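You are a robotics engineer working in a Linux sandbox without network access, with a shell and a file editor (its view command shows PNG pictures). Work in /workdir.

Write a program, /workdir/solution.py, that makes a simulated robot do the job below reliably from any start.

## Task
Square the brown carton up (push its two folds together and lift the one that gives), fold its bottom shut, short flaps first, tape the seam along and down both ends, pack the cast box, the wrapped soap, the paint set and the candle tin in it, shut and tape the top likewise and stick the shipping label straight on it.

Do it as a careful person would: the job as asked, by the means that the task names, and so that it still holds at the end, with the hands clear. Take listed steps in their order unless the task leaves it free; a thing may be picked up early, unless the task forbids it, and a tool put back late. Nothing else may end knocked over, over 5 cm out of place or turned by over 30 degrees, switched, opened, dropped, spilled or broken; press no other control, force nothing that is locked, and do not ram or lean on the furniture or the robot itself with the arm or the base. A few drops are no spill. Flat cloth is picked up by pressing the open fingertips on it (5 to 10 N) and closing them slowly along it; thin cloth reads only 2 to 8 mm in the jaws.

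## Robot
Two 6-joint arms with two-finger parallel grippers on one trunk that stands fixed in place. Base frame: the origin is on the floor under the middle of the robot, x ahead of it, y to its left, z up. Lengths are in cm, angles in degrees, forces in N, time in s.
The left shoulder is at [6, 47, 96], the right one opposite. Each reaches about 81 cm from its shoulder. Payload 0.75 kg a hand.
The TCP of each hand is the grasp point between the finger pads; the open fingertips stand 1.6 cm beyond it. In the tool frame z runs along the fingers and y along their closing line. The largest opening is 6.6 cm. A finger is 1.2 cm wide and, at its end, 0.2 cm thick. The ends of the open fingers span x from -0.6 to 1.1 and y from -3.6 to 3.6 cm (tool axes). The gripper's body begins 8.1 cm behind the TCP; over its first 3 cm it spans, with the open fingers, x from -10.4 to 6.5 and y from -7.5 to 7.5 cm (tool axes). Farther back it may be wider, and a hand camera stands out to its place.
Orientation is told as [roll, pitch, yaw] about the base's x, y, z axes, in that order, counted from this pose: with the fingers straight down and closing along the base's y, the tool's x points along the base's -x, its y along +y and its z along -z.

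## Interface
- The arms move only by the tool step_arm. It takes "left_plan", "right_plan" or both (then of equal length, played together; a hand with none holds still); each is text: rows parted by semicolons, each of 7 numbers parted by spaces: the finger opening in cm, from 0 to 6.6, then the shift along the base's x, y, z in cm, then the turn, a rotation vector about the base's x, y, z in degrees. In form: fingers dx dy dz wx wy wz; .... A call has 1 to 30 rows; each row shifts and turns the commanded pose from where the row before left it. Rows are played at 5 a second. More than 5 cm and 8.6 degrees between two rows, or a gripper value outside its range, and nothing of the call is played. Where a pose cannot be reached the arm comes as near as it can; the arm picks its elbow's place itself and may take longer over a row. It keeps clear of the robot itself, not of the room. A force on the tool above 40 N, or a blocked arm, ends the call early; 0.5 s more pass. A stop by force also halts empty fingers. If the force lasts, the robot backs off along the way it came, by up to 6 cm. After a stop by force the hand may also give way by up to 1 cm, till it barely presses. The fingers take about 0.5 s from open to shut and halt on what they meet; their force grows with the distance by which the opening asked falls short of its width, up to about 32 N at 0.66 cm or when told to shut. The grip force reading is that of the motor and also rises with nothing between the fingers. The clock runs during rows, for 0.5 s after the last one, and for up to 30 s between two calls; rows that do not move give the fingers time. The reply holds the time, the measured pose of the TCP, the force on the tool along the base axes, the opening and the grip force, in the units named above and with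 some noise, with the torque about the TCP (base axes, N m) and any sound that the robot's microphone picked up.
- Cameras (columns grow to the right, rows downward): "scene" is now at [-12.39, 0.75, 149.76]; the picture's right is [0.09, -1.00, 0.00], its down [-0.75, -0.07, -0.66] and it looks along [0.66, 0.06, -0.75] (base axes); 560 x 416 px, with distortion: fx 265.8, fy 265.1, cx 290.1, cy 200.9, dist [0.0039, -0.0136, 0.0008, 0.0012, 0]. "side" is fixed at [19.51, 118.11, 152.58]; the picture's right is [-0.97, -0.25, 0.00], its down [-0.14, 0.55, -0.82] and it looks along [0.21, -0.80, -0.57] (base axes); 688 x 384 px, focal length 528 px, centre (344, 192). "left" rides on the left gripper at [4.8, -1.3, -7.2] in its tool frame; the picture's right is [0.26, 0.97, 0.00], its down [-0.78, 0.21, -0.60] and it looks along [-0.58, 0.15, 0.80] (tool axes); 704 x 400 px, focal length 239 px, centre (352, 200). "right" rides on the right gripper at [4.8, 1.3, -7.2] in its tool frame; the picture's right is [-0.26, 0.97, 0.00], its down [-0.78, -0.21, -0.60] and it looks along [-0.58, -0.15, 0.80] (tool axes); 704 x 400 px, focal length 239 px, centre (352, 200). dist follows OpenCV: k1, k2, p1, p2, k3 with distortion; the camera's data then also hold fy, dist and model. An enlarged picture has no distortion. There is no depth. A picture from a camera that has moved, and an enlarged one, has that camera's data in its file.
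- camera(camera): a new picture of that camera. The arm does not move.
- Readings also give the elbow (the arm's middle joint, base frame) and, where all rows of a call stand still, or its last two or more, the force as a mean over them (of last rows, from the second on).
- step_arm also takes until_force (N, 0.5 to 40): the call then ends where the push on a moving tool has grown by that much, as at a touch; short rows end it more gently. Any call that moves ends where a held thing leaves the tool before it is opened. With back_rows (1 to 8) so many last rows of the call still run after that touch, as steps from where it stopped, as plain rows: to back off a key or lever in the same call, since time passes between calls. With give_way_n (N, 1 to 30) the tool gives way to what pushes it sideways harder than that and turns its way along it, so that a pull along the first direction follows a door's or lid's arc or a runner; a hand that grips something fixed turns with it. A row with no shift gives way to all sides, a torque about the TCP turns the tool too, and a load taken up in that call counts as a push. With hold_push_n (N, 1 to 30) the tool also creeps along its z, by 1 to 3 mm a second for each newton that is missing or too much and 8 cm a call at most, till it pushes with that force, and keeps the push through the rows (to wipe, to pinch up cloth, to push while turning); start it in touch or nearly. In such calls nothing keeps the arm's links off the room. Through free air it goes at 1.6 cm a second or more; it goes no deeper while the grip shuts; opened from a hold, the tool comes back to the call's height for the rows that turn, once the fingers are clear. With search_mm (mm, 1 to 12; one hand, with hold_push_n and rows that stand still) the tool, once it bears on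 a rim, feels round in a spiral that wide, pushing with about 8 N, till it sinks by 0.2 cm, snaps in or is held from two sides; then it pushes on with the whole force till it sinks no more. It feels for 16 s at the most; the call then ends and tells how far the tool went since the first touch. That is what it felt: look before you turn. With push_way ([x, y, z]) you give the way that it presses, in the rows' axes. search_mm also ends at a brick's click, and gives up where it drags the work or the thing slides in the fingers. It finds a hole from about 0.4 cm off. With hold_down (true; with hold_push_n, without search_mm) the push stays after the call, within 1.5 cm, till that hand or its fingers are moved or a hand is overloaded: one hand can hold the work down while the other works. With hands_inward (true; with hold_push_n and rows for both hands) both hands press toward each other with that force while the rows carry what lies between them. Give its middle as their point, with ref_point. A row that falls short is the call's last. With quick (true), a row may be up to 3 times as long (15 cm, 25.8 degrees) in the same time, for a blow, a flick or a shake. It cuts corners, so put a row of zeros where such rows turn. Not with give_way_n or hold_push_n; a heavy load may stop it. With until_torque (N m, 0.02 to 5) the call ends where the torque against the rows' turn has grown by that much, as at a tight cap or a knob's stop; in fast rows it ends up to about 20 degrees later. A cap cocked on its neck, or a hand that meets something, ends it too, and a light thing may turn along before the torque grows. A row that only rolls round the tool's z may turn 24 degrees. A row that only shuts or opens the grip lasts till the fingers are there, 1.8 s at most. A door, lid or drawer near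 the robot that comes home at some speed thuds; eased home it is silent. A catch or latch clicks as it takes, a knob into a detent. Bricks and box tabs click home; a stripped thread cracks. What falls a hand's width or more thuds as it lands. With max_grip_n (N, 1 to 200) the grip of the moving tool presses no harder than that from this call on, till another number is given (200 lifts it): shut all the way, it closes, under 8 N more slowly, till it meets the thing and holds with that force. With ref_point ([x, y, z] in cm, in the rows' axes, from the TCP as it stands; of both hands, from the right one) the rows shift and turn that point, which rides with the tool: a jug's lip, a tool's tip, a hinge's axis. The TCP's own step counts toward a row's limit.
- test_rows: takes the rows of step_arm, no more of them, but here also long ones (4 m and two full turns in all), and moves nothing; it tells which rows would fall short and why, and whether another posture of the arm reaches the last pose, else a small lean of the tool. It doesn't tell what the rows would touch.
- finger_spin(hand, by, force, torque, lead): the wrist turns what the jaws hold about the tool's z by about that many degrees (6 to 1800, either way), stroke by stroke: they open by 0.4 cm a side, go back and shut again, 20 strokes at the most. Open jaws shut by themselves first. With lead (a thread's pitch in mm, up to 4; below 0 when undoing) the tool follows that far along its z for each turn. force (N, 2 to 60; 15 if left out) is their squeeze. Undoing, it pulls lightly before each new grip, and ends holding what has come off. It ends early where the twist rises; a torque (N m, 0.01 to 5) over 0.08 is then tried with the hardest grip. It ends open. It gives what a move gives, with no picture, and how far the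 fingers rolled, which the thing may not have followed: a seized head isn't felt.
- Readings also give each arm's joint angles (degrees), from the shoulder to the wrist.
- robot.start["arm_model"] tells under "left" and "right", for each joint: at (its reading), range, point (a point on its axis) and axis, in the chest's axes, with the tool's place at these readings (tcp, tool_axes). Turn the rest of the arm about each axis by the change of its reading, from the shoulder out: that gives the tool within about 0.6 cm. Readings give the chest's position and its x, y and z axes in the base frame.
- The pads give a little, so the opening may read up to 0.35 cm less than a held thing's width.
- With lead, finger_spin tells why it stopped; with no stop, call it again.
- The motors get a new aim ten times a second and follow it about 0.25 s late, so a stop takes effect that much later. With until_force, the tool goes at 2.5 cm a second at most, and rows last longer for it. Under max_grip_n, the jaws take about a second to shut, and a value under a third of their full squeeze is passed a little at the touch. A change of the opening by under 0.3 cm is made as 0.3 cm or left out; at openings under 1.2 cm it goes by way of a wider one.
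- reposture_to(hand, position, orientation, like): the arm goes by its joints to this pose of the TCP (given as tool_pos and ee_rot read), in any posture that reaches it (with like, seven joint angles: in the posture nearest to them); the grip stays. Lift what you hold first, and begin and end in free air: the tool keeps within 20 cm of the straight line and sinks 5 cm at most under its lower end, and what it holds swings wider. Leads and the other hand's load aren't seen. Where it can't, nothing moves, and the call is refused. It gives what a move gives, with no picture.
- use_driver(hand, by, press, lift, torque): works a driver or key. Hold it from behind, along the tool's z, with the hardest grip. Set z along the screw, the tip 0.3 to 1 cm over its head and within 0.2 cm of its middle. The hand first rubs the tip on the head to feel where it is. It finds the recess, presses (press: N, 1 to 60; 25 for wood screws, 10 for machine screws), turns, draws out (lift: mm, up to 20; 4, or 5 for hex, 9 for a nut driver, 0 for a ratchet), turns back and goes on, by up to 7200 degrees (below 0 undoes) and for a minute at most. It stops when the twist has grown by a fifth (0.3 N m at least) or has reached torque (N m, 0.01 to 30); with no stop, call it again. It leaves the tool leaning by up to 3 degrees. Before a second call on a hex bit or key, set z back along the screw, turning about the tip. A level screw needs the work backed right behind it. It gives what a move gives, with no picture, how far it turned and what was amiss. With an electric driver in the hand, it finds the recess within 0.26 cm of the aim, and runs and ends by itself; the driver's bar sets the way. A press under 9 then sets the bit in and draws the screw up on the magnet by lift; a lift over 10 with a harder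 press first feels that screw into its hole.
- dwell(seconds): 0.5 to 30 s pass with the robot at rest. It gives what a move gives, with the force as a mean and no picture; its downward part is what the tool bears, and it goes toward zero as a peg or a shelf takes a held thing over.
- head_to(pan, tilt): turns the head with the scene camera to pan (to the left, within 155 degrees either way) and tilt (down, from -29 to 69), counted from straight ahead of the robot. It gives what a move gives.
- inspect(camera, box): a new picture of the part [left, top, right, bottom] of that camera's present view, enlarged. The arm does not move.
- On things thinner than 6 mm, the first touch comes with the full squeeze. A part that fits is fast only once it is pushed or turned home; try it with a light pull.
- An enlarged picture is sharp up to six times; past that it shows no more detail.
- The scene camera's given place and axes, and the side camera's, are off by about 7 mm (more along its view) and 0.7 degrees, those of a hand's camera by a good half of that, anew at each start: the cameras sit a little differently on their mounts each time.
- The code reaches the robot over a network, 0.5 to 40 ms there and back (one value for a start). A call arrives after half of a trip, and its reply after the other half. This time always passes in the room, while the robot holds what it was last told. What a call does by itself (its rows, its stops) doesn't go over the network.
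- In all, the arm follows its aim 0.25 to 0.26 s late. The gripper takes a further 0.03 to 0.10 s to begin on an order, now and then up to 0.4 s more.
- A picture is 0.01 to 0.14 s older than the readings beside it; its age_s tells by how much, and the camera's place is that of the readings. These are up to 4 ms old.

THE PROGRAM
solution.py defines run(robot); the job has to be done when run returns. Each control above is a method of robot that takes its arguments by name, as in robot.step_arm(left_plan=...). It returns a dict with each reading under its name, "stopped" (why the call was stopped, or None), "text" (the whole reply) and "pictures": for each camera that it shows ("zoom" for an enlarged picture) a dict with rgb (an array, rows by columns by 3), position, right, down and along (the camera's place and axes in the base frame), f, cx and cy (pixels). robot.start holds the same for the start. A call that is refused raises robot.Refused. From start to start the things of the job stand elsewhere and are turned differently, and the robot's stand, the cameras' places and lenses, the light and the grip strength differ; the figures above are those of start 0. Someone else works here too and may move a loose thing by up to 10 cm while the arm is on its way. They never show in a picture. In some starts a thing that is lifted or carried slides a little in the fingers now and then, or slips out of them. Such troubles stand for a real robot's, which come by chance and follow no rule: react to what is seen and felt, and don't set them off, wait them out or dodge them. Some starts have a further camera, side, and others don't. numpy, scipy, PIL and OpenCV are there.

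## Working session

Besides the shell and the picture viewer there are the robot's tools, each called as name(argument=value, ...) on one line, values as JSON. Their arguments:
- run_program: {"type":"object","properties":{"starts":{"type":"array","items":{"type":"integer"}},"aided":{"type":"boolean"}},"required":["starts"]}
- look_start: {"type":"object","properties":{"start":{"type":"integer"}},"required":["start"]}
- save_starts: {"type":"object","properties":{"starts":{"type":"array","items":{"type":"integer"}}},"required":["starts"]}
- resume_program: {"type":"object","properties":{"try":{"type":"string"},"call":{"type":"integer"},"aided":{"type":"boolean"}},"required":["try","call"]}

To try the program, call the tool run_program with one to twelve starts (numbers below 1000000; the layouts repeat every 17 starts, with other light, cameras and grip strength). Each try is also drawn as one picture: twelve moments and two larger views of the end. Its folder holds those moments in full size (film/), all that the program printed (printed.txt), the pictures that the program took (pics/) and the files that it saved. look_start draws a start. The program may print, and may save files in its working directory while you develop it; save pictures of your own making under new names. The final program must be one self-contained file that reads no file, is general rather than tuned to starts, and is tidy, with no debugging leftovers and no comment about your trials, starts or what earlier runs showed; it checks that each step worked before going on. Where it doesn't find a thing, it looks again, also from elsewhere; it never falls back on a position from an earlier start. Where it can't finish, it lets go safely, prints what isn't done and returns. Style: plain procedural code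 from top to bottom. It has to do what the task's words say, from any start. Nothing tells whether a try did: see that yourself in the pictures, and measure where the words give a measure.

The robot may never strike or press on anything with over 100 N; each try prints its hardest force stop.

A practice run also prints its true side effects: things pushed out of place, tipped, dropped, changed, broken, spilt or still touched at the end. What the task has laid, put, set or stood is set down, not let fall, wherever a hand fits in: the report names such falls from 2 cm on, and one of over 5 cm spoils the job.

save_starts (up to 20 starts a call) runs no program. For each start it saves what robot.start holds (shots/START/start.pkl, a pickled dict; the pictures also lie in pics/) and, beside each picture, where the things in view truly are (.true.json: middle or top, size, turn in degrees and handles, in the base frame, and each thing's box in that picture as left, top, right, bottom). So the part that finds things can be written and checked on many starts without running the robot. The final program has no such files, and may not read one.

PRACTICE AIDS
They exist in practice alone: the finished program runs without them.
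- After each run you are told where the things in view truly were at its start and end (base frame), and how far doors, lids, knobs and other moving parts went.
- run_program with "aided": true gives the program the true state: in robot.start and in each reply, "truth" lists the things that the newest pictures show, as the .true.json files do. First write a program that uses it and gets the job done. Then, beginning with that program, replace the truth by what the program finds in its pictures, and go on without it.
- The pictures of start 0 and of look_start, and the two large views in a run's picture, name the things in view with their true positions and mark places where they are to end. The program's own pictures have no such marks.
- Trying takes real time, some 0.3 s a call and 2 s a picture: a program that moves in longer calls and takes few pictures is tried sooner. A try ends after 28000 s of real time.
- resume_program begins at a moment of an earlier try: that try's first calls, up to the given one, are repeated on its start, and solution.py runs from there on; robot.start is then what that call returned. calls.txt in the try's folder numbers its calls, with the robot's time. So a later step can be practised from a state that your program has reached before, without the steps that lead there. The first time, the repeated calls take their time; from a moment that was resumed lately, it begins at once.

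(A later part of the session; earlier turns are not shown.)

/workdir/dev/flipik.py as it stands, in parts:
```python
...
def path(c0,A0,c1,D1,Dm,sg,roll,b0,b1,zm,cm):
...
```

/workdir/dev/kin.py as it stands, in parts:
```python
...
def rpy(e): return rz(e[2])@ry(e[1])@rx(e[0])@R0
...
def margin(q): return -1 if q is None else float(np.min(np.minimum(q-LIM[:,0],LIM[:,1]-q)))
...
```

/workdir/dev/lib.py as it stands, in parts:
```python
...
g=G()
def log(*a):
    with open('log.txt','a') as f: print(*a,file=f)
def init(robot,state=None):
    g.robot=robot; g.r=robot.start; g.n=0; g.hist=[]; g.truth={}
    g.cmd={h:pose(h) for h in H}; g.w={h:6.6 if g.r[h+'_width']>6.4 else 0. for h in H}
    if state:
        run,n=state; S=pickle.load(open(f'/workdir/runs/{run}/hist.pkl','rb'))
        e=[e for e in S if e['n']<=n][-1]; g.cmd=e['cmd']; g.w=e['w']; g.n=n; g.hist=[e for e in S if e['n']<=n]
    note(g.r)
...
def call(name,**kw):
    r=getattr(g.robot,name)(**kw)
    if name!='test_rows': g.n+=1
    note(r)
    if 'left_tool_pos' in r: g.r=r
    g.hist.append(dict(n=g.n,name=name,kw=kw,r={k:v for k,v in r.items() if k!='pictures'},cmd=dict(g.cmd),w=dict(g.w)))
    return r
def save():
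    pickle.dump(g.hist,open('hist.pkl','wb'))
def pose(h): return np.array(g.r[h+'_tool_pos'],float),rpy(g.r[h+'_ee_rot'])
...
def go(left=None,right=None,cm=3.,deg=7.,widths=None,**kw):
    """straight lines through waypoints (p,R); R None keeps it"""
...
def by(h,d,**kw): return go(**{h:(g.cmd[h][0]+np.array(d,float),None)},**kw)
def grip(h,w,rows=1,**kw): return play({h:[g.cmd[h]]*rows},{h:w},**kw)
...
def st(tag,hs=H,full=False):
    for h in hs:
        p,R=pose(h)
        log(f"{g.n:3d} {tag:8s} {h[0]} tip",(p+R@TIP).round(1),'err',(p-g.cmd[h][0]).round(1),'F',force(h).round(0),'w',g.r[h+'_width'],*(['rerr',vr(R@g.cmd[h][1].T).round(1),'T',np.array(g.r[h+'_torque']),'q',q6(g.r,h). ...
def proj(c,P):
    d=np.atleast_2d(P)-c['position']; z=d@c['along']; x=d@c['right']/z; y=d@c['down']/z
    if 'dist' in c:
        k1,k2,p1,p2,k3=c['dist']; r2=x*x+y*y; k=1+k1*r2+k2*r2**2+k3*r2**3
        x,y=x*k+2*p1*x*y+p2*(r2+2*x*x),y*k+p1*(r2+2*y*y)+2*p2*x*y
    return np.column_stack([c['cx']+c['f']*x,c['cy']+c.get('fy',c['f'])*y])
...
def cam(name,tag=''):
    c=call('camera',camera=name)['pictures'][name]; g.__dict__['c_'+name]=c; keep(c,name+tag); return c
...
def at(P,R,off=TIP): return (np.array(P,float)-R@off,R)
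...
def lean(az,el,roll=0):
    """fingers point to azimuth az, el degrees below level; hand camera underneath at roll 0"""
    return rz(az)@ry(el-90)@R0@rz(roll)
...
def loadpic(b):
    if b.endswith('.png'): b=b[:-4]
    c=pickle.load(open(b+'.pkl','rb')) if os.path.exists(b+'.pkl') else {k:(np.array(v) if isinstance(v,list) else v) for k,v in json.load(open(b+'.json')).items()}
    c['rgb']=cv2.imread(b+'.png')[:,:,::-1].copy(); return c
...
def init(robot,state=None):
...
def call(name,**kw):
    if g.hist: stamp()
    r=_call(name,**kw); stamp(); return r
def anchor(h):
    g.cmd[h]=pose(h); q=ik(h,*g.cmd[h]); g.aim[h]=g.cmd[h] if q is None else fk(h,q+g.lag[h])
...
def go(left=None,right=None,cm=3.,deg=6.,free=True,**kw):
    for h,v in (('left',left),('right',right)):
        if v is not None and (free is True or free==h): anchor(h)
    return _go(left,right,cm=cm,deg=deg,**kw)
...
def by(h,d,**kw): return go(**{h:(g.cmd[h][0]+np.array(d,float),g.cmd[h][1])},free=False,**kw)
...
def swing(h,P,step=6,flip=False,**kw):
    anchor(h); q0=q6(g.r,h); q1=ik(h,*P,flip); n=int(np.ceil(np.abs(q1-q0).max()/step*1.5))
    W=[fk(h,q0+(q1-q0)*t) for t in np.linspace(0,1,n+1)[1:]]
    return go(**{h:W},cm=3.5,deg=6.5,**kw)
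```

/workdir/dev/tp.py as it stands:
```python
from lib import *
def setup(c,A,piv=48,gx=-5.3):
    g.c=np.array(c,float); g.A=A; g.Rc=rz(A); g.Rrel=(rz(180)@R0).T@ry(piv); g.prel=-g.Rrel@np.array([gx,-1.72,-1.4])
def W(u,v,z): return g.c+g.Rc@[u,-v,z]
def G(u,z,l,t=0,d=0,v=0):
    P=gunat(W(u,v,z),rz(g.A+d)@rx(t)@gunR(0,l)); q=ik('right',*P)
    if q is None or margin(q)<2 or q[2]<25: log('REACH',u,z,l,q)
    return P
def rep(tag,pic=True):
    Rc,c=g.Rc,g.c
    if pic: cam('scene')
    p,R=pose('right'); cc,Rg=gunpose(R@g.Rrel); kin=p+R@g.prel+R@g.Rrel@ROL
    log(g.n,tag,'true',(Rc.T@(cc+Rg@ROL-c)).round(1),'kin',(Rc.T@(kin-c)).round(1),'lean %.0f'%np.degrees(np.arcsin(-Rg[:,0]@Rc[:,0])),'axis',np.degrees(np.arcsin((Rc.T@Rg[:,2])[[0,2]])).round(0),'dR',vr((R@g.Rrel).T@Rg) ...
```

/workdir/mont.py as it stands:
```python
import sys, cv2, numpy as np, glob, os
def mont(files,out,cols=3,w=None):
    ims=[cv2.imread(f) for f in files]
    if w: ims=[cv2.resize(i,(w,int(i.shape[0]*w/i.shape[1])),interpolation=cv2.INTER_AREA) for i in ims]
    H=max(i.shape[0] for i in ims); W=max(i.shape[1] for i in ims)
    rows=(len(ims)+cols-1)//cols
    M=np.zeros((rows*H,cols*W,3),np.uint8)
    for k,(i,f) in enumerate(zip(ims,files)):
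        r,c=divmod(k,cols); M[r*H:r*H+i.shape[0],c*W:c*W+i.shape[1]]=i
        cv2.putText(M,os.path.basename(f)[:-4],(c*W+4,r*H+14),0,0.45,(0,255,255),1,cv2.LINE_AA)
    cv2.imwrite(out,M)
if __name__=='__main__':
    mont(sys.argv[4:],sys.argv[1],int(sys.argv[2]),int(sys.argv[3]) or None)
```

View /workdir/v/a.png

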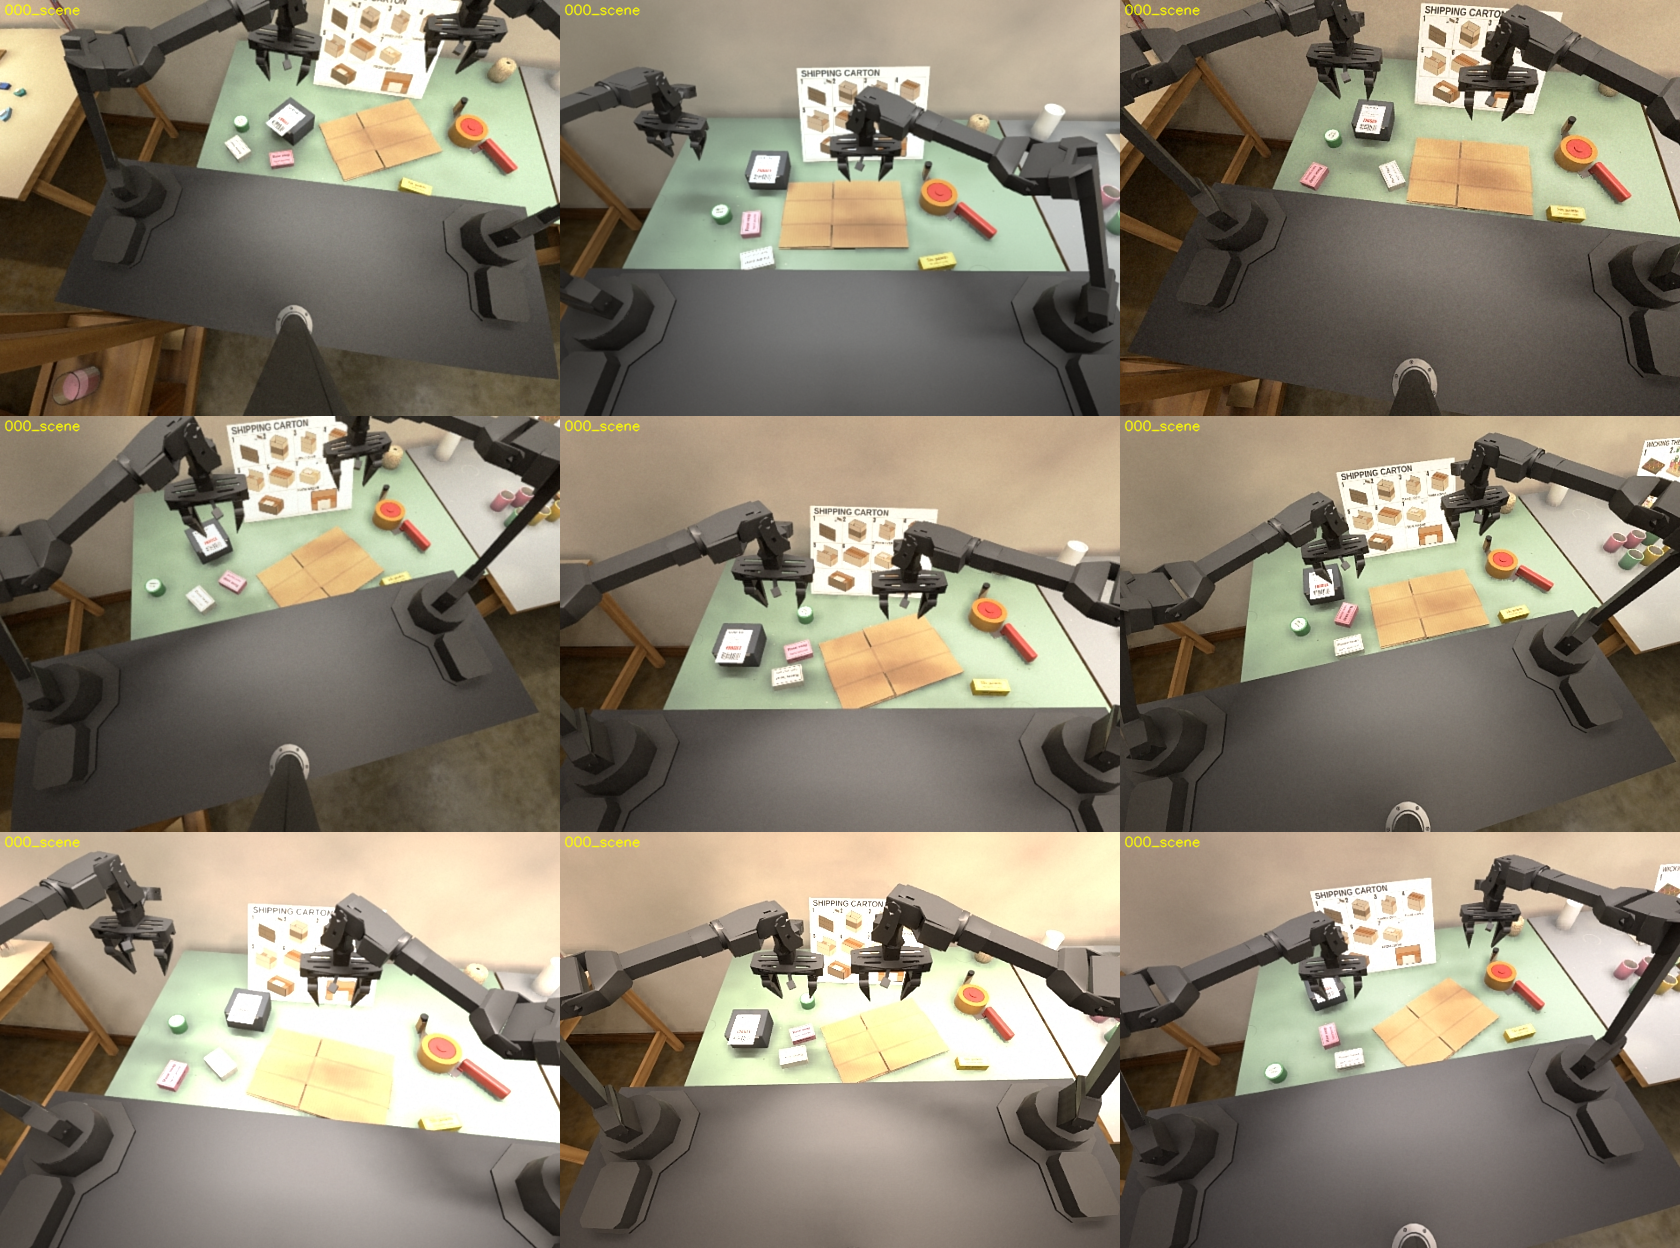

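```bash
cd /workdir; ls runs/042_start11/my runs/039_start11/my runs/034_start11/my | grep png; python3 mont.py v/a.png 3 600 runs/034_start11/my/*rightZ.png runs/034_start11/my/*Zb.png runs/042_start11/my/*rightZ.png runs/042_start11/my/*Zc.png
```

```text
141_scene.png
143_rightZ.png
145_side.png
146_sideZa.png
149_sceneheld.png
150_sideZb.png
151_sceneZb.png
152_rightZ.png
157_scene.png
159_scene.png
161_scene.png
163_scene.png
165_scene.png
167_scene.png
169_scene.png
173_scene.png
177_scene.png
179_scene.png
181_scene.png
183_scene.png
185_scene.png
187_scene.png
189_scene.png
191_sceneZc.png
192_side.png
193_sideZc.png
178_rightZ.png
180_scene.png
181_rightZ.png
183_scene.png
185_scene.png
187_scene.png
188_rightZ.png
190_scene.png
192_scene.png
194_scene.png
196_scene.png
198_scene.png
199_rightZ.png
201_sceneZc.png
202_side.png
203_sideZc.png
```

View /workdir/v/a.png

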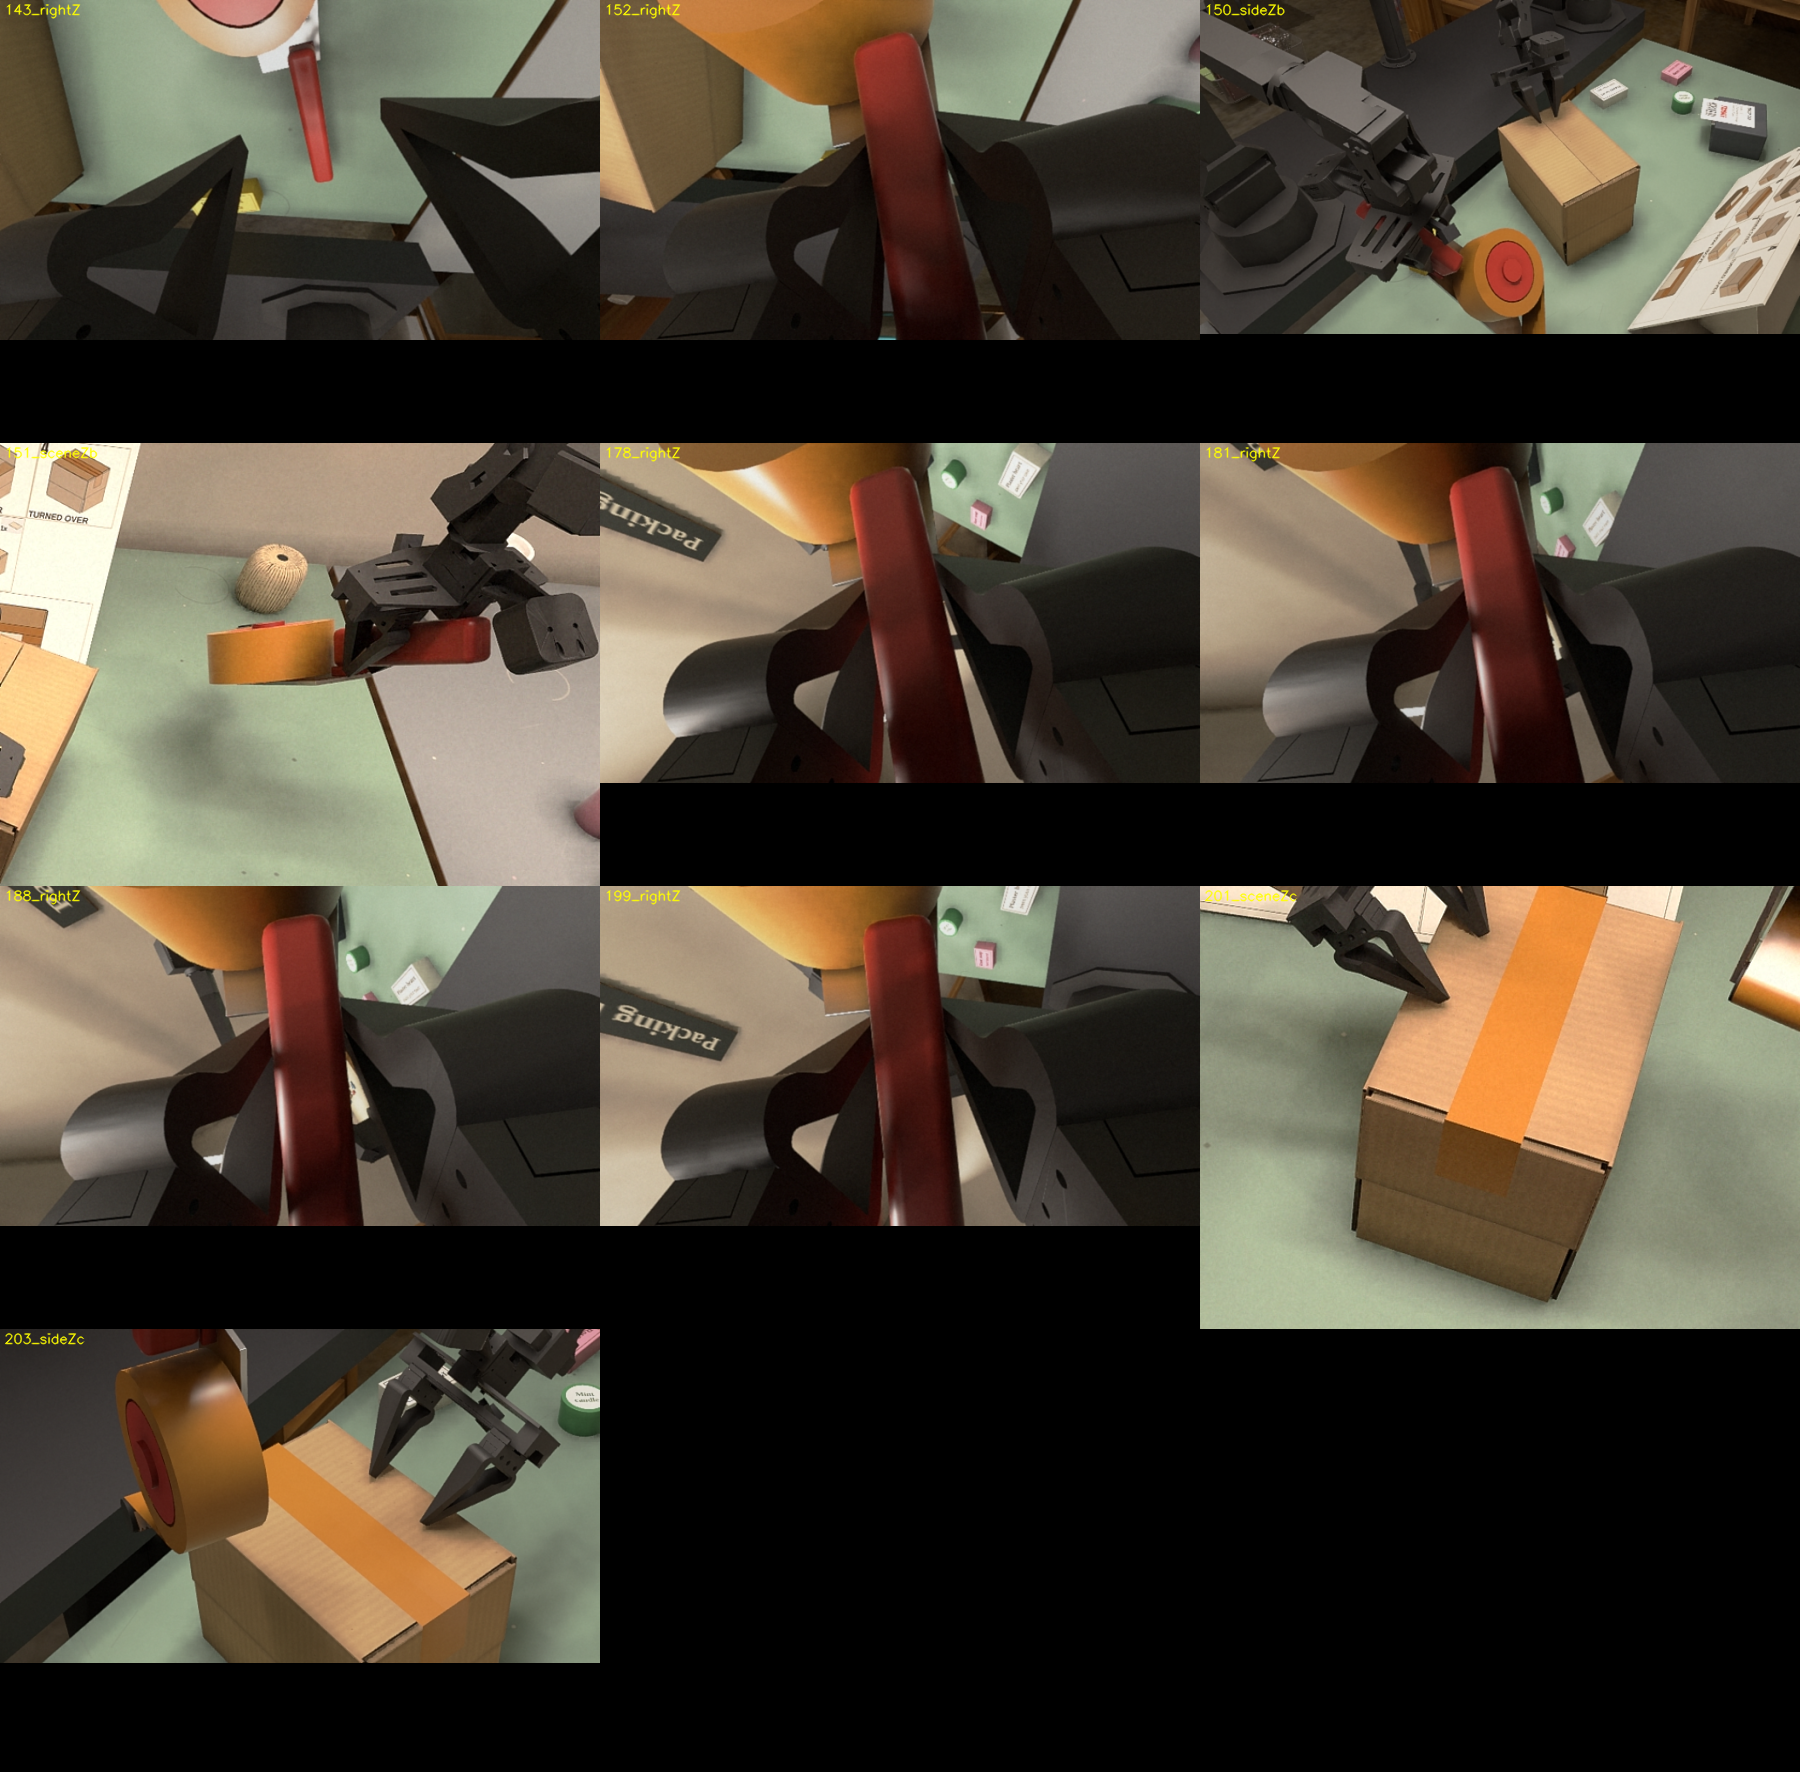

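```bash
cd /workdir; cat > /tmp/t.py <<'E'
import sys,glob; sys.path.insert(0,'/workdir/dev')
from lib import *
ims=[]
for f in sorted(glob.glob('runs/061_start104/my/*Z[ts][lr].png')):
    c=loadpic(f); h='left' if f[-5]=='l' else 'right'
    p=np.array(c['r'][h+'_tool_pos']); R=rpy(c['r'][h+'_ee_rot']); im=c['rgb'][:,:,::-1].copy()
    for o,col in (([0.25,0,1.6],(0,0,255)),([-0.35,0,1.6],(255,0,0)),([0.85,0,1.6],(0,255,255)),([0.25,0,0],(0,255,0))):
        cv2.circle(im,tuple(int(v) for v in proj(c,p+R@o)[0]),4,col,-1)
    ims.append(cv2.resize(im,(440,327)))
print(c['rgb'].shape, c['truth']['cast box'])
cv2.imwrite('v/a.png',np.vstack([np.hstack(ims[i:i+4]) for i in range(0,len(ims),4)]))
E
python3 /tmp/t.py; cat shots/11/pics/000_scene.true.json | head -c 700
```

```text
(384, 688, 3) {'name': 'cast box', 'centre': [34.3, 25.6, 75.5], 'size': [8.4, 5.4, 3.0], 'yaw': 50.0, 'tilt': 0, 'foot_top_z': [74.0, 77.0], 't': 16.2}
{"time_s": 0.0, "things": [{"name": "brown carton", "centre": [36.7, 6.3, 74.2], "size": [22.0, 9.6, 0.4], "yaw": -86.0, "tilt": 0, "foot_top_z": [74.0, 74.3]}, {"name": "cast box", "centre": [25.5, 25.1, 75.5], "size": [8.4, 5.4, 3.0], "yaw": -113.0, "tilt": 0, "foot_top_z": [74.0, 77.0], "box": [205, 210, 240, 238]}, {"name": "brown carton inside", "top": [32.5, 6.0, 81.8], "size": [20.8, 13.8], "yaw": -86.0}, {"name": "wrapped soap", "centre": [35.7, 46.4, 75.3], "size": [7.8, 5.2, 2.6], "yaw": -97.0, "tilt": 0, "foot_top_z": [74.0, 76.6], "box": [151, 181, 182, 203]}, {"name": "paint set", "centre": [23.5, -31.2, 75.6], "size": [9.2, 3.4, 3.2], "yaw": -77.0, "tilt": 0, "foot_top_z": [74.
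```

View /workdir/v/a.png

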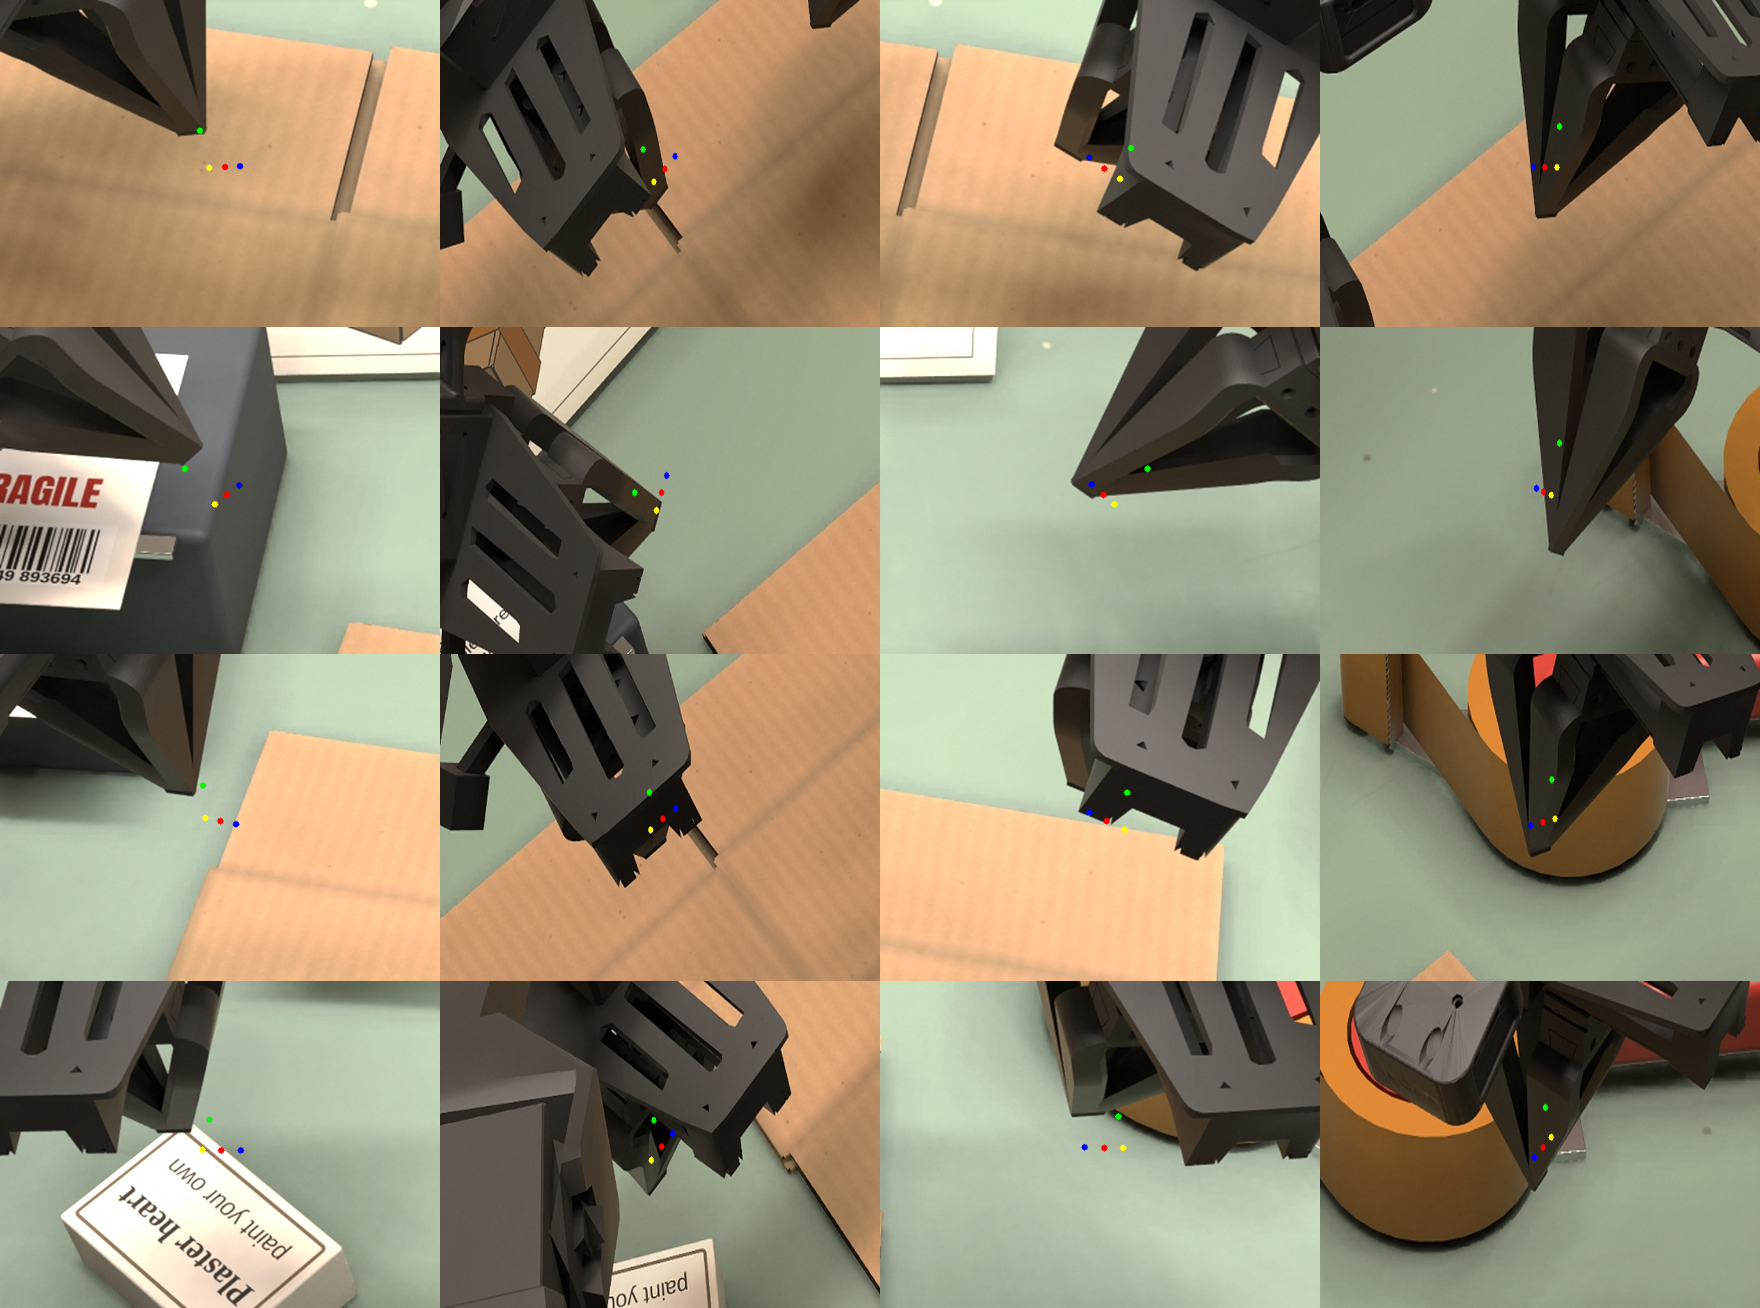

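```bash
cd /workdir; cat > solution.py <<'E'
import sys; sys.path.insert(0,'/workdir/dev')
from tp import *
def run(robot):
    init(robot)
    try: main()
    finally: save()
def main():
    go(left=([22,38,108],lean(0,90)),right=([22,-38,108],lean(0,90)))
    call('head_to',pan=0,tilt=40); cam('scene')
    for n,h,el in (('wrapped soap','left',88),('paint set','right',88)):
        t=g.truth[n]; P=np.array(t['centre']); P[2]=t['foot_top_z'][1]
        Rs=[lean(az,el,180) for az in (t['yaw'],t['yaw']+180)]
        R=max(Rs,key=lambda R:-R[0,0]) if h=='right' else min(Rs,key=lambda R:abs(ik(h,*at(P,R))[5]))
        swing(h,at(P+[0,0,12],R)); go(**{h:at(P+[0,0,1.2],R)},cm=2); go(**{h:at(P+[0,0,-1.9],R)},cm=0.5); grip(h,0,2); by(h,[0,0,20]); st('got',[h])
    rng=np.random.default_rng(1); D=[]
    def rnd(h):
        s=1 if h=='left' else -1
        while 1:
            P=np.array([rng.uniform(28,46),s*rng.uniform(10,32),rng.uniform(90,97)]); R=lean(s*rng.uniform(-130,10),rng.uniform(35,90),rng.choice([0,0,0,180,90]))
            q=ik(h,*at(P,R))
            if q is not None and margin(q)>8 and q[2]>30 and q[4]>20 and abs(q[5])<150 and s*(P-21*R[:,2])[1]>12: return at(P,R)
    for i in range(30):
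        T={h:rnd(h) for h in H}; paths={}
        for h in H:
            anchor(h); q0=q6(g.r,h); q1=ik(h,*T[h]); paths[h]=[fk(h,q0+(q1-q0)*t) for t in np.linspace(0,1,21)[1:]]
            paths[h]=[(np.r_[p[:2],max(p[2],90)],R) for p,R in paths[h]]
        go(**paths,cm=4,deg=7.5)
        r=call('camera',camera='scene')
        for n,h in (('wrapped soap','left'),('paint set','right')):
            t=[t for t in r['truth'] if t['name']==n]
            if t: D.append(dict(h=h,q=q6(g.r,h),pose=pose(h),t=t[0],w=g.r[h+'_width'],lag=g.lag[h]))
    pickle.dump(D,open('D.pkl','wb')); log(len(D))
E
```

```text
(no output)
```

run_program(starts=[11,104,5,13], aided=true)

```text
start 11: the program ran to its end; ended at 246 s after 91 calls; force stops 0; side effects: order soap is still touched; picture: runs/062_start11/film.png
truly, at the start (base frame, cm): brown carton middle [36.7, 6.3, 74.2], turned -86.0 degrees; cast box middle [25.5, 25.1, 75.5], turned -113.0 degrees; brown carton inside top [32.5, 6.0, 81.8], turned -86.0 degrees; wrapped soap middle [35.7, 46.4, 75.3], turned -97.0 degrees; paint set middle [23.5, -31.2, 75.6], turned -77.0 degrees; candle tin middle [42.9, 34.3, 75.8], turned 36.0 degrees; shipping label middle [55.2, 29.6, 81.5], turned -72.0 degrees; brown carton back bottom flap middle [29.2, -9.3, 75.1], turned to 0.0 degrees (shut 90.0, open 0.0); brown carton front bottom flap middle [28.1, 5.6, 74.2], turned to 0.0 degrees (shut 90.0, open 0.0); brown carton left bottom flap middle [28.2, 9.2, 74.8], turned to 0.0 degrees (shut 90.0, open 0.0); brown carton back wall middle [37.8, -8.6, 75.1], turned to 178.0 degrees (shut 90.0, open 0.0); brown carton left wall middle [36.4, 9.8, 74.8], turned to 2.0 degrees (shut 90.0, open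 0.0); brown carton right bottom flap middle [29.9, -12.8, 74.4], turned to -0.0 degrees (shut 90.0, open 0.0); brown carton right wall middle [38.1, -12.2, 74.4], turned to 2.0 degrees (shut 90.0, open 0.0); label feeder middle [57.6, 30.4, 77.7], turned -72.0 degrees; brown carton left top flap middle [44.6, 10.5, 74.8], turned to 0.0 degrees (shut 90.0, open 0.0)
truly, at the end (base frame, cm): brown carton middle [36.7, 6.3, 74.2], turned -86.0 degrees; cast box middle [25.5, 25.1, 75.5], turned -113.0 degrees; brown carton inside top [32.5, 6.0, 81.8], turned -86.0 degrees; wrapped soap middle [36.7, 10.4, 96.6], turned -124.0 degrees; paint set middle [23.5, -31.2, 75.6], turned -77.0 degrees; candle tin middle [42.9, 34.3, 75.8], turned 36.0 degrees; shipping label middle [55.2, 29.6, 81.5], turned -72.0 degrees; red tape gun middle [44.0, -37.9, 76.9], turned 16.0 degrees; brown carton left wall middle [36.4, 9.8, 74.8], turned to 2.0 degrees (shut 90.0, open 0.0); brown carton left top flap middle [44.6, 10.5, 74.8], turned to 0.0 degrees (shut 90.0, open 0.0); brown carton left bottom flap middle [28.2, 9.2, 74.8], turned to 0.0 degrees (shut 90.0, open 0.0); brown carton front top flap middle [45.3, 7.0, 74.2], turned to 0.0 degrees (shut 90.0, open 0.0); brown carton front bottom flap middle [28.1, 5.6, 74.2], turned to 0.0 degrees (shut 90.0, open 0.0); brown carton right wall middle [38.1, -12.2, 74.4], turned to 2.0 degrees (shut 90.0, open 0.0); brown carton right top flap middle [46.3, -11.5, 74.4], turned to -0.0 degrees (shut 90.0, open 0.0); brown carton back wall middle [37.8, -8.6, 75.1], turned to 178.0 degrees (shut 90.0, open 0.0)
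truly, parts that move: brown carton back bottom flap turns from 90 (shut) to 0 (open) degrees: 0 at the start, 0 to 0 on the way, 0 at the end; brown carton front bottom flap turns from 90 (shut) to 0 (open) degrees: 0 at the start, 0 to 0 on the way, 0 at the end; brown carton left bottom flap turns from 90 (shut) to 0 (open) degrees: 0 at the start, 0 to 0 on the way, 0 at the end; brown carton back wall turns from 90 (shut) to 0 (open) degrees: 178 at the start, 178 to 178 on the way, 178 at the end; brown carton left wall turns from 90 (shut) to 0 (open) degrees: 2 at the start, 2 to 2 on the way, 2 at the end; brown carton right bottom flap turns from 90 (shut) to 0 (open) degrees: -0 at the start, -0 to -0 on the way, -0 at the end; brown carton right wall turns from 90 (shut) to 0 (open) degrees: 2 at the start, 2 to 2 on the way, 2 at the end; brown carton left top flap turns from 90 (shut) to 0 (open) degrees: 0 at the start, 0 to 0 on the way, 0 at the end

start 104: the program ran to its end; ended at 244 s after 91 calls; force stops 0; side effects: order soap is still touched; picture: runs/062_start104/film.png
truly, at the start (base frame, cm): brown carton middle [36.4, 4.0, 74.2], turned -102.0 degrees; cast box middle [34.3, 25.6, 75.5], turned 50.0 degrees; brown carton inside top [32.3, 4.8, 81.8], turned -102.0 degrees; wrapped soap middle [29.3, 37.9, 75.3], turned -9.0 degrees; paint set middle [22.9, -32.3, 75.6], turned -76.0 degrees; candle tin middle [47.3, 42.6, 75.8], turned 169.0 degrees; shipping label middle [51.3, 21.5, 81.5], turned -95.0 degrees; brown carton back wall middle [33.2, -10.7, 75.1], turned to 178.0 degrees (shut 90.0, open 0.0); brown carton back top flap middle [41.7, -12.5, 75.1], turned to 0.0 degrees (shut 90.0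, open 0.0); brown carton back bottom flap middle [24.8, -8.9, 75.1], turned to 0.0 degrees (shut 90.0, open 0.0); brown carton left wall middle [37.2, 7.4, 74.8], turned to 2.0 degrees (shut 90.0, open 0.0); brown carton front top flap middle [44.8, 2.1, 74.2], turned to 0.0 degrees (shut 90.0, open 0.0); brown carton front bottom flap middle [28.0, 5.8, 74.2], turned to 0.0 degrees (shut 90.0, open 0.0); brown carton left top flap middle [45.2, 5.6, 74.8], turned to 0.0 degrees (shut 90.0, open 0.0); brown carton left bottom flap middle [29.1, 9.1, 74.8], turned to 0.0 degrees (shut 90.0, open 0.0); label feeder middle [53.9, 21.3, 77.7], turned -95.0 degrees
truly, at the end (base frame, cm): brown carton middle [36.4, 4.0, 74.2], turned -102.0 degrees; cast box middle [34.3, 25.6, 75.5], turned 50.0 degrees; brown carton inside top [32.3, 4.8, 81.8], turned -102.0 degrees; wrapped soap middle [37.0, 11.0, 96.4], turned 57.0 degrees; paint set middle [22.9, -32.3, 75.6], turned -76.0 degrees; candle tin middle [47.3, 42.6, 75.8], turned 169.0 degrees; shipping label middle [51.3, 21.5, 81.5], turned -95.0 degrees; red tape gun middle [42.1, -38.9, 76.9], turned 43.0 degrees; brown carton left wall middle [37.2, 7.4, 74.8], turned to 2.0 degrees (shut 90.0, open 0.0); brown carton left bottom flap middle [29.1, 9.1, 74.8], turned to 0.0 degrees (shut 90.0, open 0.0); brown carton left top flap middle [45.2, 5.6, 74.8], turned to 0.0 degrees (shut 90.0, open 0.0); brown carton front bottom flap middle [28.0, 5.8, 74.2], turned to 0.0 degrees (shut 90.0, open 0.0); brown carton front top flap middle [44.8, 2.1, 74.2], turned to 0.0 degrees (shut 90.0, open 0.0); brown carton right top flap middle [40.5, -15.9, 74.4], turned to -0.0 degrees (shut 90.0, open 0.0); label feeder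 middle [53.9, 21.3, 77.7], turned -95.0 degrees; brown carton back top flap middle [41.7, -12.5, 75.1], turned to 0.0 degrees (shut 90.0, open 0.0)
truly, parts that move: brown carton back wall turns from 90 (shut) to 0 (open) degrees: 178 at the start, 178 to 178 on the way, 178 at the end; brown carton back top flap turns from 90 (shut) to 0 (open) degrees: 0 at the start, 0 to 0 on the way, 0 at the end; brown carton back bottom flap turns from 90 (shut) to 0 (open) degrees: 0 at the start, 0 to 0 on the way, 0 at the end; brown carton left wall turns from 90 (shut) to 0 (open) degrees: 2 at the start, 2 to 2 on the way, 2 at the end; brown carton front top flap turns from 90 (shut) to 0 (open) degrees: 0 at the start, 0 to 0 on the way, 0 at the end; brown carton front bottom flap turns from 90 (shut) to 0 (open) degrees: 0 at the start, 0 to 0 on the way, 0 at the end; brown carton left top flap turns from 90 (shut) to 0 (open) degrees: 0 at the start, 0 to 0 on the way, 0 at the end; brown carton left bottom flap turns from 90 (shut) to 0 (open) degrees: 0 at the start, 0 to 0 on the way, 0 at the end

start 5: the program ran to its end; ended at 247 s after 91 calls; force stops 0; side effects: order paints is still touched; order soap is still touched; picture: runs/062_start5/film.png
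truly, at the start (base frame, cm): cast box middle [25.5, 17.5, 75.5], turned -88.0 degrees; brown carton inside top [31.3, -2.5, 81.8], turned -90.0 degrees; wrapped soap middle [36.0, 25.9, 75.3], turned 129.0 degrees; paint set middle [24.5, -37.0, 75.6], turned -88.0 degrees; candle tin middle [30.4, 36.7, 75.8], turned 179.0 degrees; shipping label middle [47.5, 23.0, 81.5], turned -90.0 degrees; label feeder middle [50.1, 23.0, 77.7], turned -90.0 degrees; brown carton left wall middle [35.5, 1.0, 74.8], turned to 2.0 degrees (shut 90.0, open 0.0); brown carton back wall middle [35.5, -17.5, 75.1], turned to 178.0 degrees (shut 90.0, open 0.0); brown carton front bottom flap middle [26.9, -2.5, 74.2], turned to 0.0 degrees (shut 90.0, open 0.0); brown carton left bottom flap middle [27.3, 1.0, 74.8], turned to 0.0 degrees (shut 90.0, open 0.0); brown carton back bottom flap middle [26.9, -17.5, 75.1], turned to 0.0 degrees (shut 90.0, open 0.0); brown carton front top flap middle [44.1, -2.5, 74.2], turned to 0.0 degrees (shut 90.0, open 0.0); brown carton left top flap middle [43.7, 1.0, 74.8], turned to 0.0 degrees (shut 90.0, open 0.0); brown carton back top flap middle [44.1, -17.5, 75.1], turned to 0.0 degrees (shut 90.0, open 0.0); brown carton right wall middle [35.5, -21.0, 74.4], turned to 2.0 degrees (shut 90.0, open 0.0)
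truly, at the end (base frame, cm): cast box middle [25.5, 17.5, 75.5], turned -88.0 degrees; brown carton inside top [31.3, -2.5, 81.8], turned -90.0 degrees; wrapped soap middle [36.8, 10.6, 95.3], turned -124.0 degrees; paint set middle [43.2, -30.1, 94.8], turned 105.0 degrees; candle tin middle [30.4, 36.7, 75.8], turned 179.0 degrees; shipping label middle [47.5, 23.0, 81.5], turned -90.0 degrees; red tape gun middle [42.9, -44.4, 76.9], turned 32.0 degrees; brown carton right top flap middle [43.7, -21.0, 74.4], turned to -0.0 degrees (shut 90.0, open 0.0); brown carton left wall middle [35.5, 1.0, 74.8], turned to 2.0 degrees (shut 90.0, open 0.0); brown carton back top flap middle [44.1, -17.5, 75.1], turned to 0.0 degrees (shut 90.0, open 0.0); brown carton right wall middle [35.5, -21.0, 74.4], turned to 2.0 degrees (shut 90.0, open 0.0); brown carton left top flap middle [43.7, 1.0, 74.8], turned to 0.0 degrees (shut 90.0, open 0.0); brown carton back wall middle [35.5, -17.5, 75.1], turned to 178.0 degrees (shut 90.0, open 0.0); brown carton left bottom flap middle [27.3, 1.0, 74.8], turned to 0.0 degrees (shut 90.0, open 0.0); label feeder middle [50.1, 23.0, 77.7], turned -90.0 degrees; brown carton front top flap middle [44.1, -2.5, 74.2], turned to 0.0 degrees (shut 90.0, open 0.0)
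truly, parts that move: brown carton left wall turns from 90 (shut) to 0 (open) degrees: 2 at the start, 2 to 2 on the way, 2 at the end; brown carton back wall turns from 90 (shut) to 0 (open) degrees: 178 at the start, 178 to 178 on the way, 178 at the end; brown carton front bottom flap turns from 90 (shut) to 0 (open) degrees: 0 at the start, 0 to 0 on the way, 0 at the end; brown carton left bottom flap turns from 90 (shut) to 0 (open) degrees: 0 at the start, 0 to 0 on the way, 0 at the end; brown carton back bottom flap turns from 90 (shut) to 0 (open) degrees: 0 at the start, 0 to 0 on the way, 0 at the end; brown carton front top flap turns from 90 (shut) to 0 (open) degrees: 0 at the start, 0 to 0 on the way, 0 at the end; brown carton left top flap turns from 90 (shut) to 0 (open) degrees: 0 at the start, 0 to 0 on the way, 0 at the end; brown carton back top flap turns from 90 (shut) to 0 (open) degrees: 0 at the start, 0 to 0 on the way, 0 at the end

start 13: the program ran to its end; ended at 249 s after 91 calls; force stops 0; side effects: order paints is still touched; order soap is still touched; picture: runs/062_start13/film.png
truly, at the start (base frame, cm): brown carton middle [35.5, -2.5, 74.2], turned -90.0 degrees; cast box middle [29.9, 22.9, 75.5], turned 5.0 degrees; brown carton inside top [31.3, -2.5, 81.8], turned -90.0 degrees; wrapped soap middle [34.5, 34.6, 75.3], turned -89.0 degrees; paint set middle [24.5, -37.0, 75.6], turned -88.0 degrees; candle tin middle [45.2, 33.5, 75.8], turned -12.0 degrees; shipping label middle [47.5, 23.0, 81.5], turned -90.0 degrees; brown carton back wall middle [35.5, -17.5, 75.1], turned to 178.0 degrees (shut 90.0, open 0.0); brown carton back bottom flap middle [26.9, -17.5, 75.1], turned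 to 0.0 degrees (shut 90.0, open 0.0); brown carton front bottom flap middle [26.9, -2.5, 74.2], turned to 0.0 degrees (shut 90.0, open 0.0); brown carton left wall middle [35.5, 1.0, 74.8], turned to 2.0 degrees (shut 90.0, open 0.0); brown carton back top flap middle [44.1, -17.5, 75.1], turned to 0.0 degrees (shut 90.0, open 0.0); brown carton left bottom flap middle [27.3, 1.0, 74.8], turned to 0.0 degrees (shut 90.0, open 0.0); brown carton front top flap middle [44.1, -2.5, 74.2], turned to 0.0 degrees (shut 90.0, open 0.0); brown carton left top flap middle [43.7, 1.0, 74.8], turned to 0.0 degrees (shut 90.0, open 0.0); label feeder middle [50.1, 23.0, 77.7], turned -90.0 degrees
truly, at the end (base frame, cm): brown carton middle [35.5, -2.5, 74.2], turned -90.0 degrees; cast box middle [29.9, 22.9, 75.5], turned 5.0 degrees; brown carton inside top [31.3, -2.5, 81.8], turned -90.0 degrees; wrapped soap middle [37.3, 11.3, 96.4], turned 56.0 degrees; paint set middle [43.3, -30.5, 95.6], turned 108.0 degrees; candle tin middle [45.2, 33.5, 75.8], turned -12.0 degrees; shipping label middle [47.5, 23.0, 81.5], turned -90.0 degrees; red tape gun middle [42.9, -44.4, 76.9], turned 32.0 degrees; brown carton left wall middle [35.5, 1.0, 74.8], turned to 2.0 degrees (shut 90.0, open 0.0); brown carton back top flap middle [44.1, -17.5, 75.1], turned to 0.0 degrees (shut 90.0, open 0.0); brown carton left top flap middle [43.7, 1.0, 74.8], turned to 0.0 degrees (shut 90.0, open 0.0); label feeder middle [50.1, 23.0, 77.7], turned -90.0 degrees; brown carton left bottom flap middle [27.3, 1.0, 74.8], turned to 0.0 degrees (shut 90.0, open 0.0); brown carton back wall middle [35.5, -17.5, 75.1], turned to 178.0 degrees (shut 90.0, open 0.0); brown carton front top flap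 middle [44.1, -2.5, 74.2], turned to 0.0 degrees (shut 90.0, open 0.0); brown carton front bottom flap middle [26.9, -2.5, 74.2], turned to 0.0 degrees (shut 90.0, open 0.0)
truly, parts that move: brown carton back wall turns from 90 (shut) to 0 (open) degrees: 178 at the start, 178 to 178 on the way, 178 at the end; brown carton back bottom flap turns from 90 (shut) to 0 (open) degrees: 0 at the start, 0 to 0 on the way, 0 at the end; brown carton front bottom flap turns from 90 (shut) to 0 (open) degrees: 0 at the start, 0 to 0 on the way, 0 at the end; brown carton left wall turns from 90 (shut) to 0 (open) degrees: 2 at the start, 2 to 2 on the way, 2 at the end; brown carton back top flap turns from 90 (shut) to 0 (open) degrees: 0 at the start, 0 to 0 on the way, 0 at the end; brown carton left bottom flap turns from 90 (shut) to 0 (open) degrees: 0 at the start, 0 to 0 on the way, 0 at the end; brown carton front top flap turns from 90 (shut) to 0 (open) degrees: 0 at the start, 0 to 0 on the way, 0 at the end; brown carton left top flap turns from 90 (shut) to 0 (open) degrees: 0 at the start, 0 to 0 on the way, 0 at the end
```

```bash
cd /workdir; for r in runs/062*; do echo $r; cat $r/log.txt | cut -c1-200; done
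```

```text
runs/062_start104
  8 got      l tip [29.8 37.7 94.3] err [ 0.5 -0.2 -0.4] F [ 0. -0. -5.] w 5.12
   ! 10  ["right hand out of reach, approached as far as the arm can: row 6 (row 6: the arm would meet the robot's body; short by 1.7 cm and 0.0 degrees)"]
   ! 11  ["right hand out of reach, approached as far as the arm can: row 1 (row 1: the arm would meet the robot's body; short by 0.5 cm and 0.0 degrees)"]
 13 got      r tip [ 23.5 -31.9 100.2] err [0.6 0.4 4.9] F [ 1. -0. -4.] w 0.0
60
runs/062_start11
  8 got      l tip [36.2 46.3 94.4] err [ 0.5 -0.1 -0.3] F [ 1. -0. -5.] w 5.14
   ! 10  ["right hand out of reach, approached as far as the arm can: row 6 (row 6: the arm would meet the robot's body; short by 0.7 cm and 0.0 degrees)"]
   ! 11  ["right hand out of reach, approached as far as the arm can: row 1 (row 1: the arm would meet the robot's body; short by 0.4 cm and 0.0 degrees)"]
 13 got      r tip [ 23.9 -31.   98.8] err [0.4 0.2 3.5] F [-0.  0. -4.] w 0.0
60
runs/062_start13
  8 got      l tip [35.  34.7 94.4] err [ 0.5  0.1 -0.3] F [-0.  1. -5.] w 5.15
 13 got      r tip [ 24.9 -36.7  95. ] err [ 0.3  0.2 -0.3] F [ 0. -0. -5.] w 3.35
60
runs/062_start5
  8 got      l tip [36.3 25.6 94.3] err [ 0.3 -0.3 -0.4] F [ 0.  1. -5.] w 5.13
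 13 got      r tip [ 24.8 -36.5  95.4] err [0.3 0.5 0. ] F [ 1. -0. -4.] w 3.31
60
```

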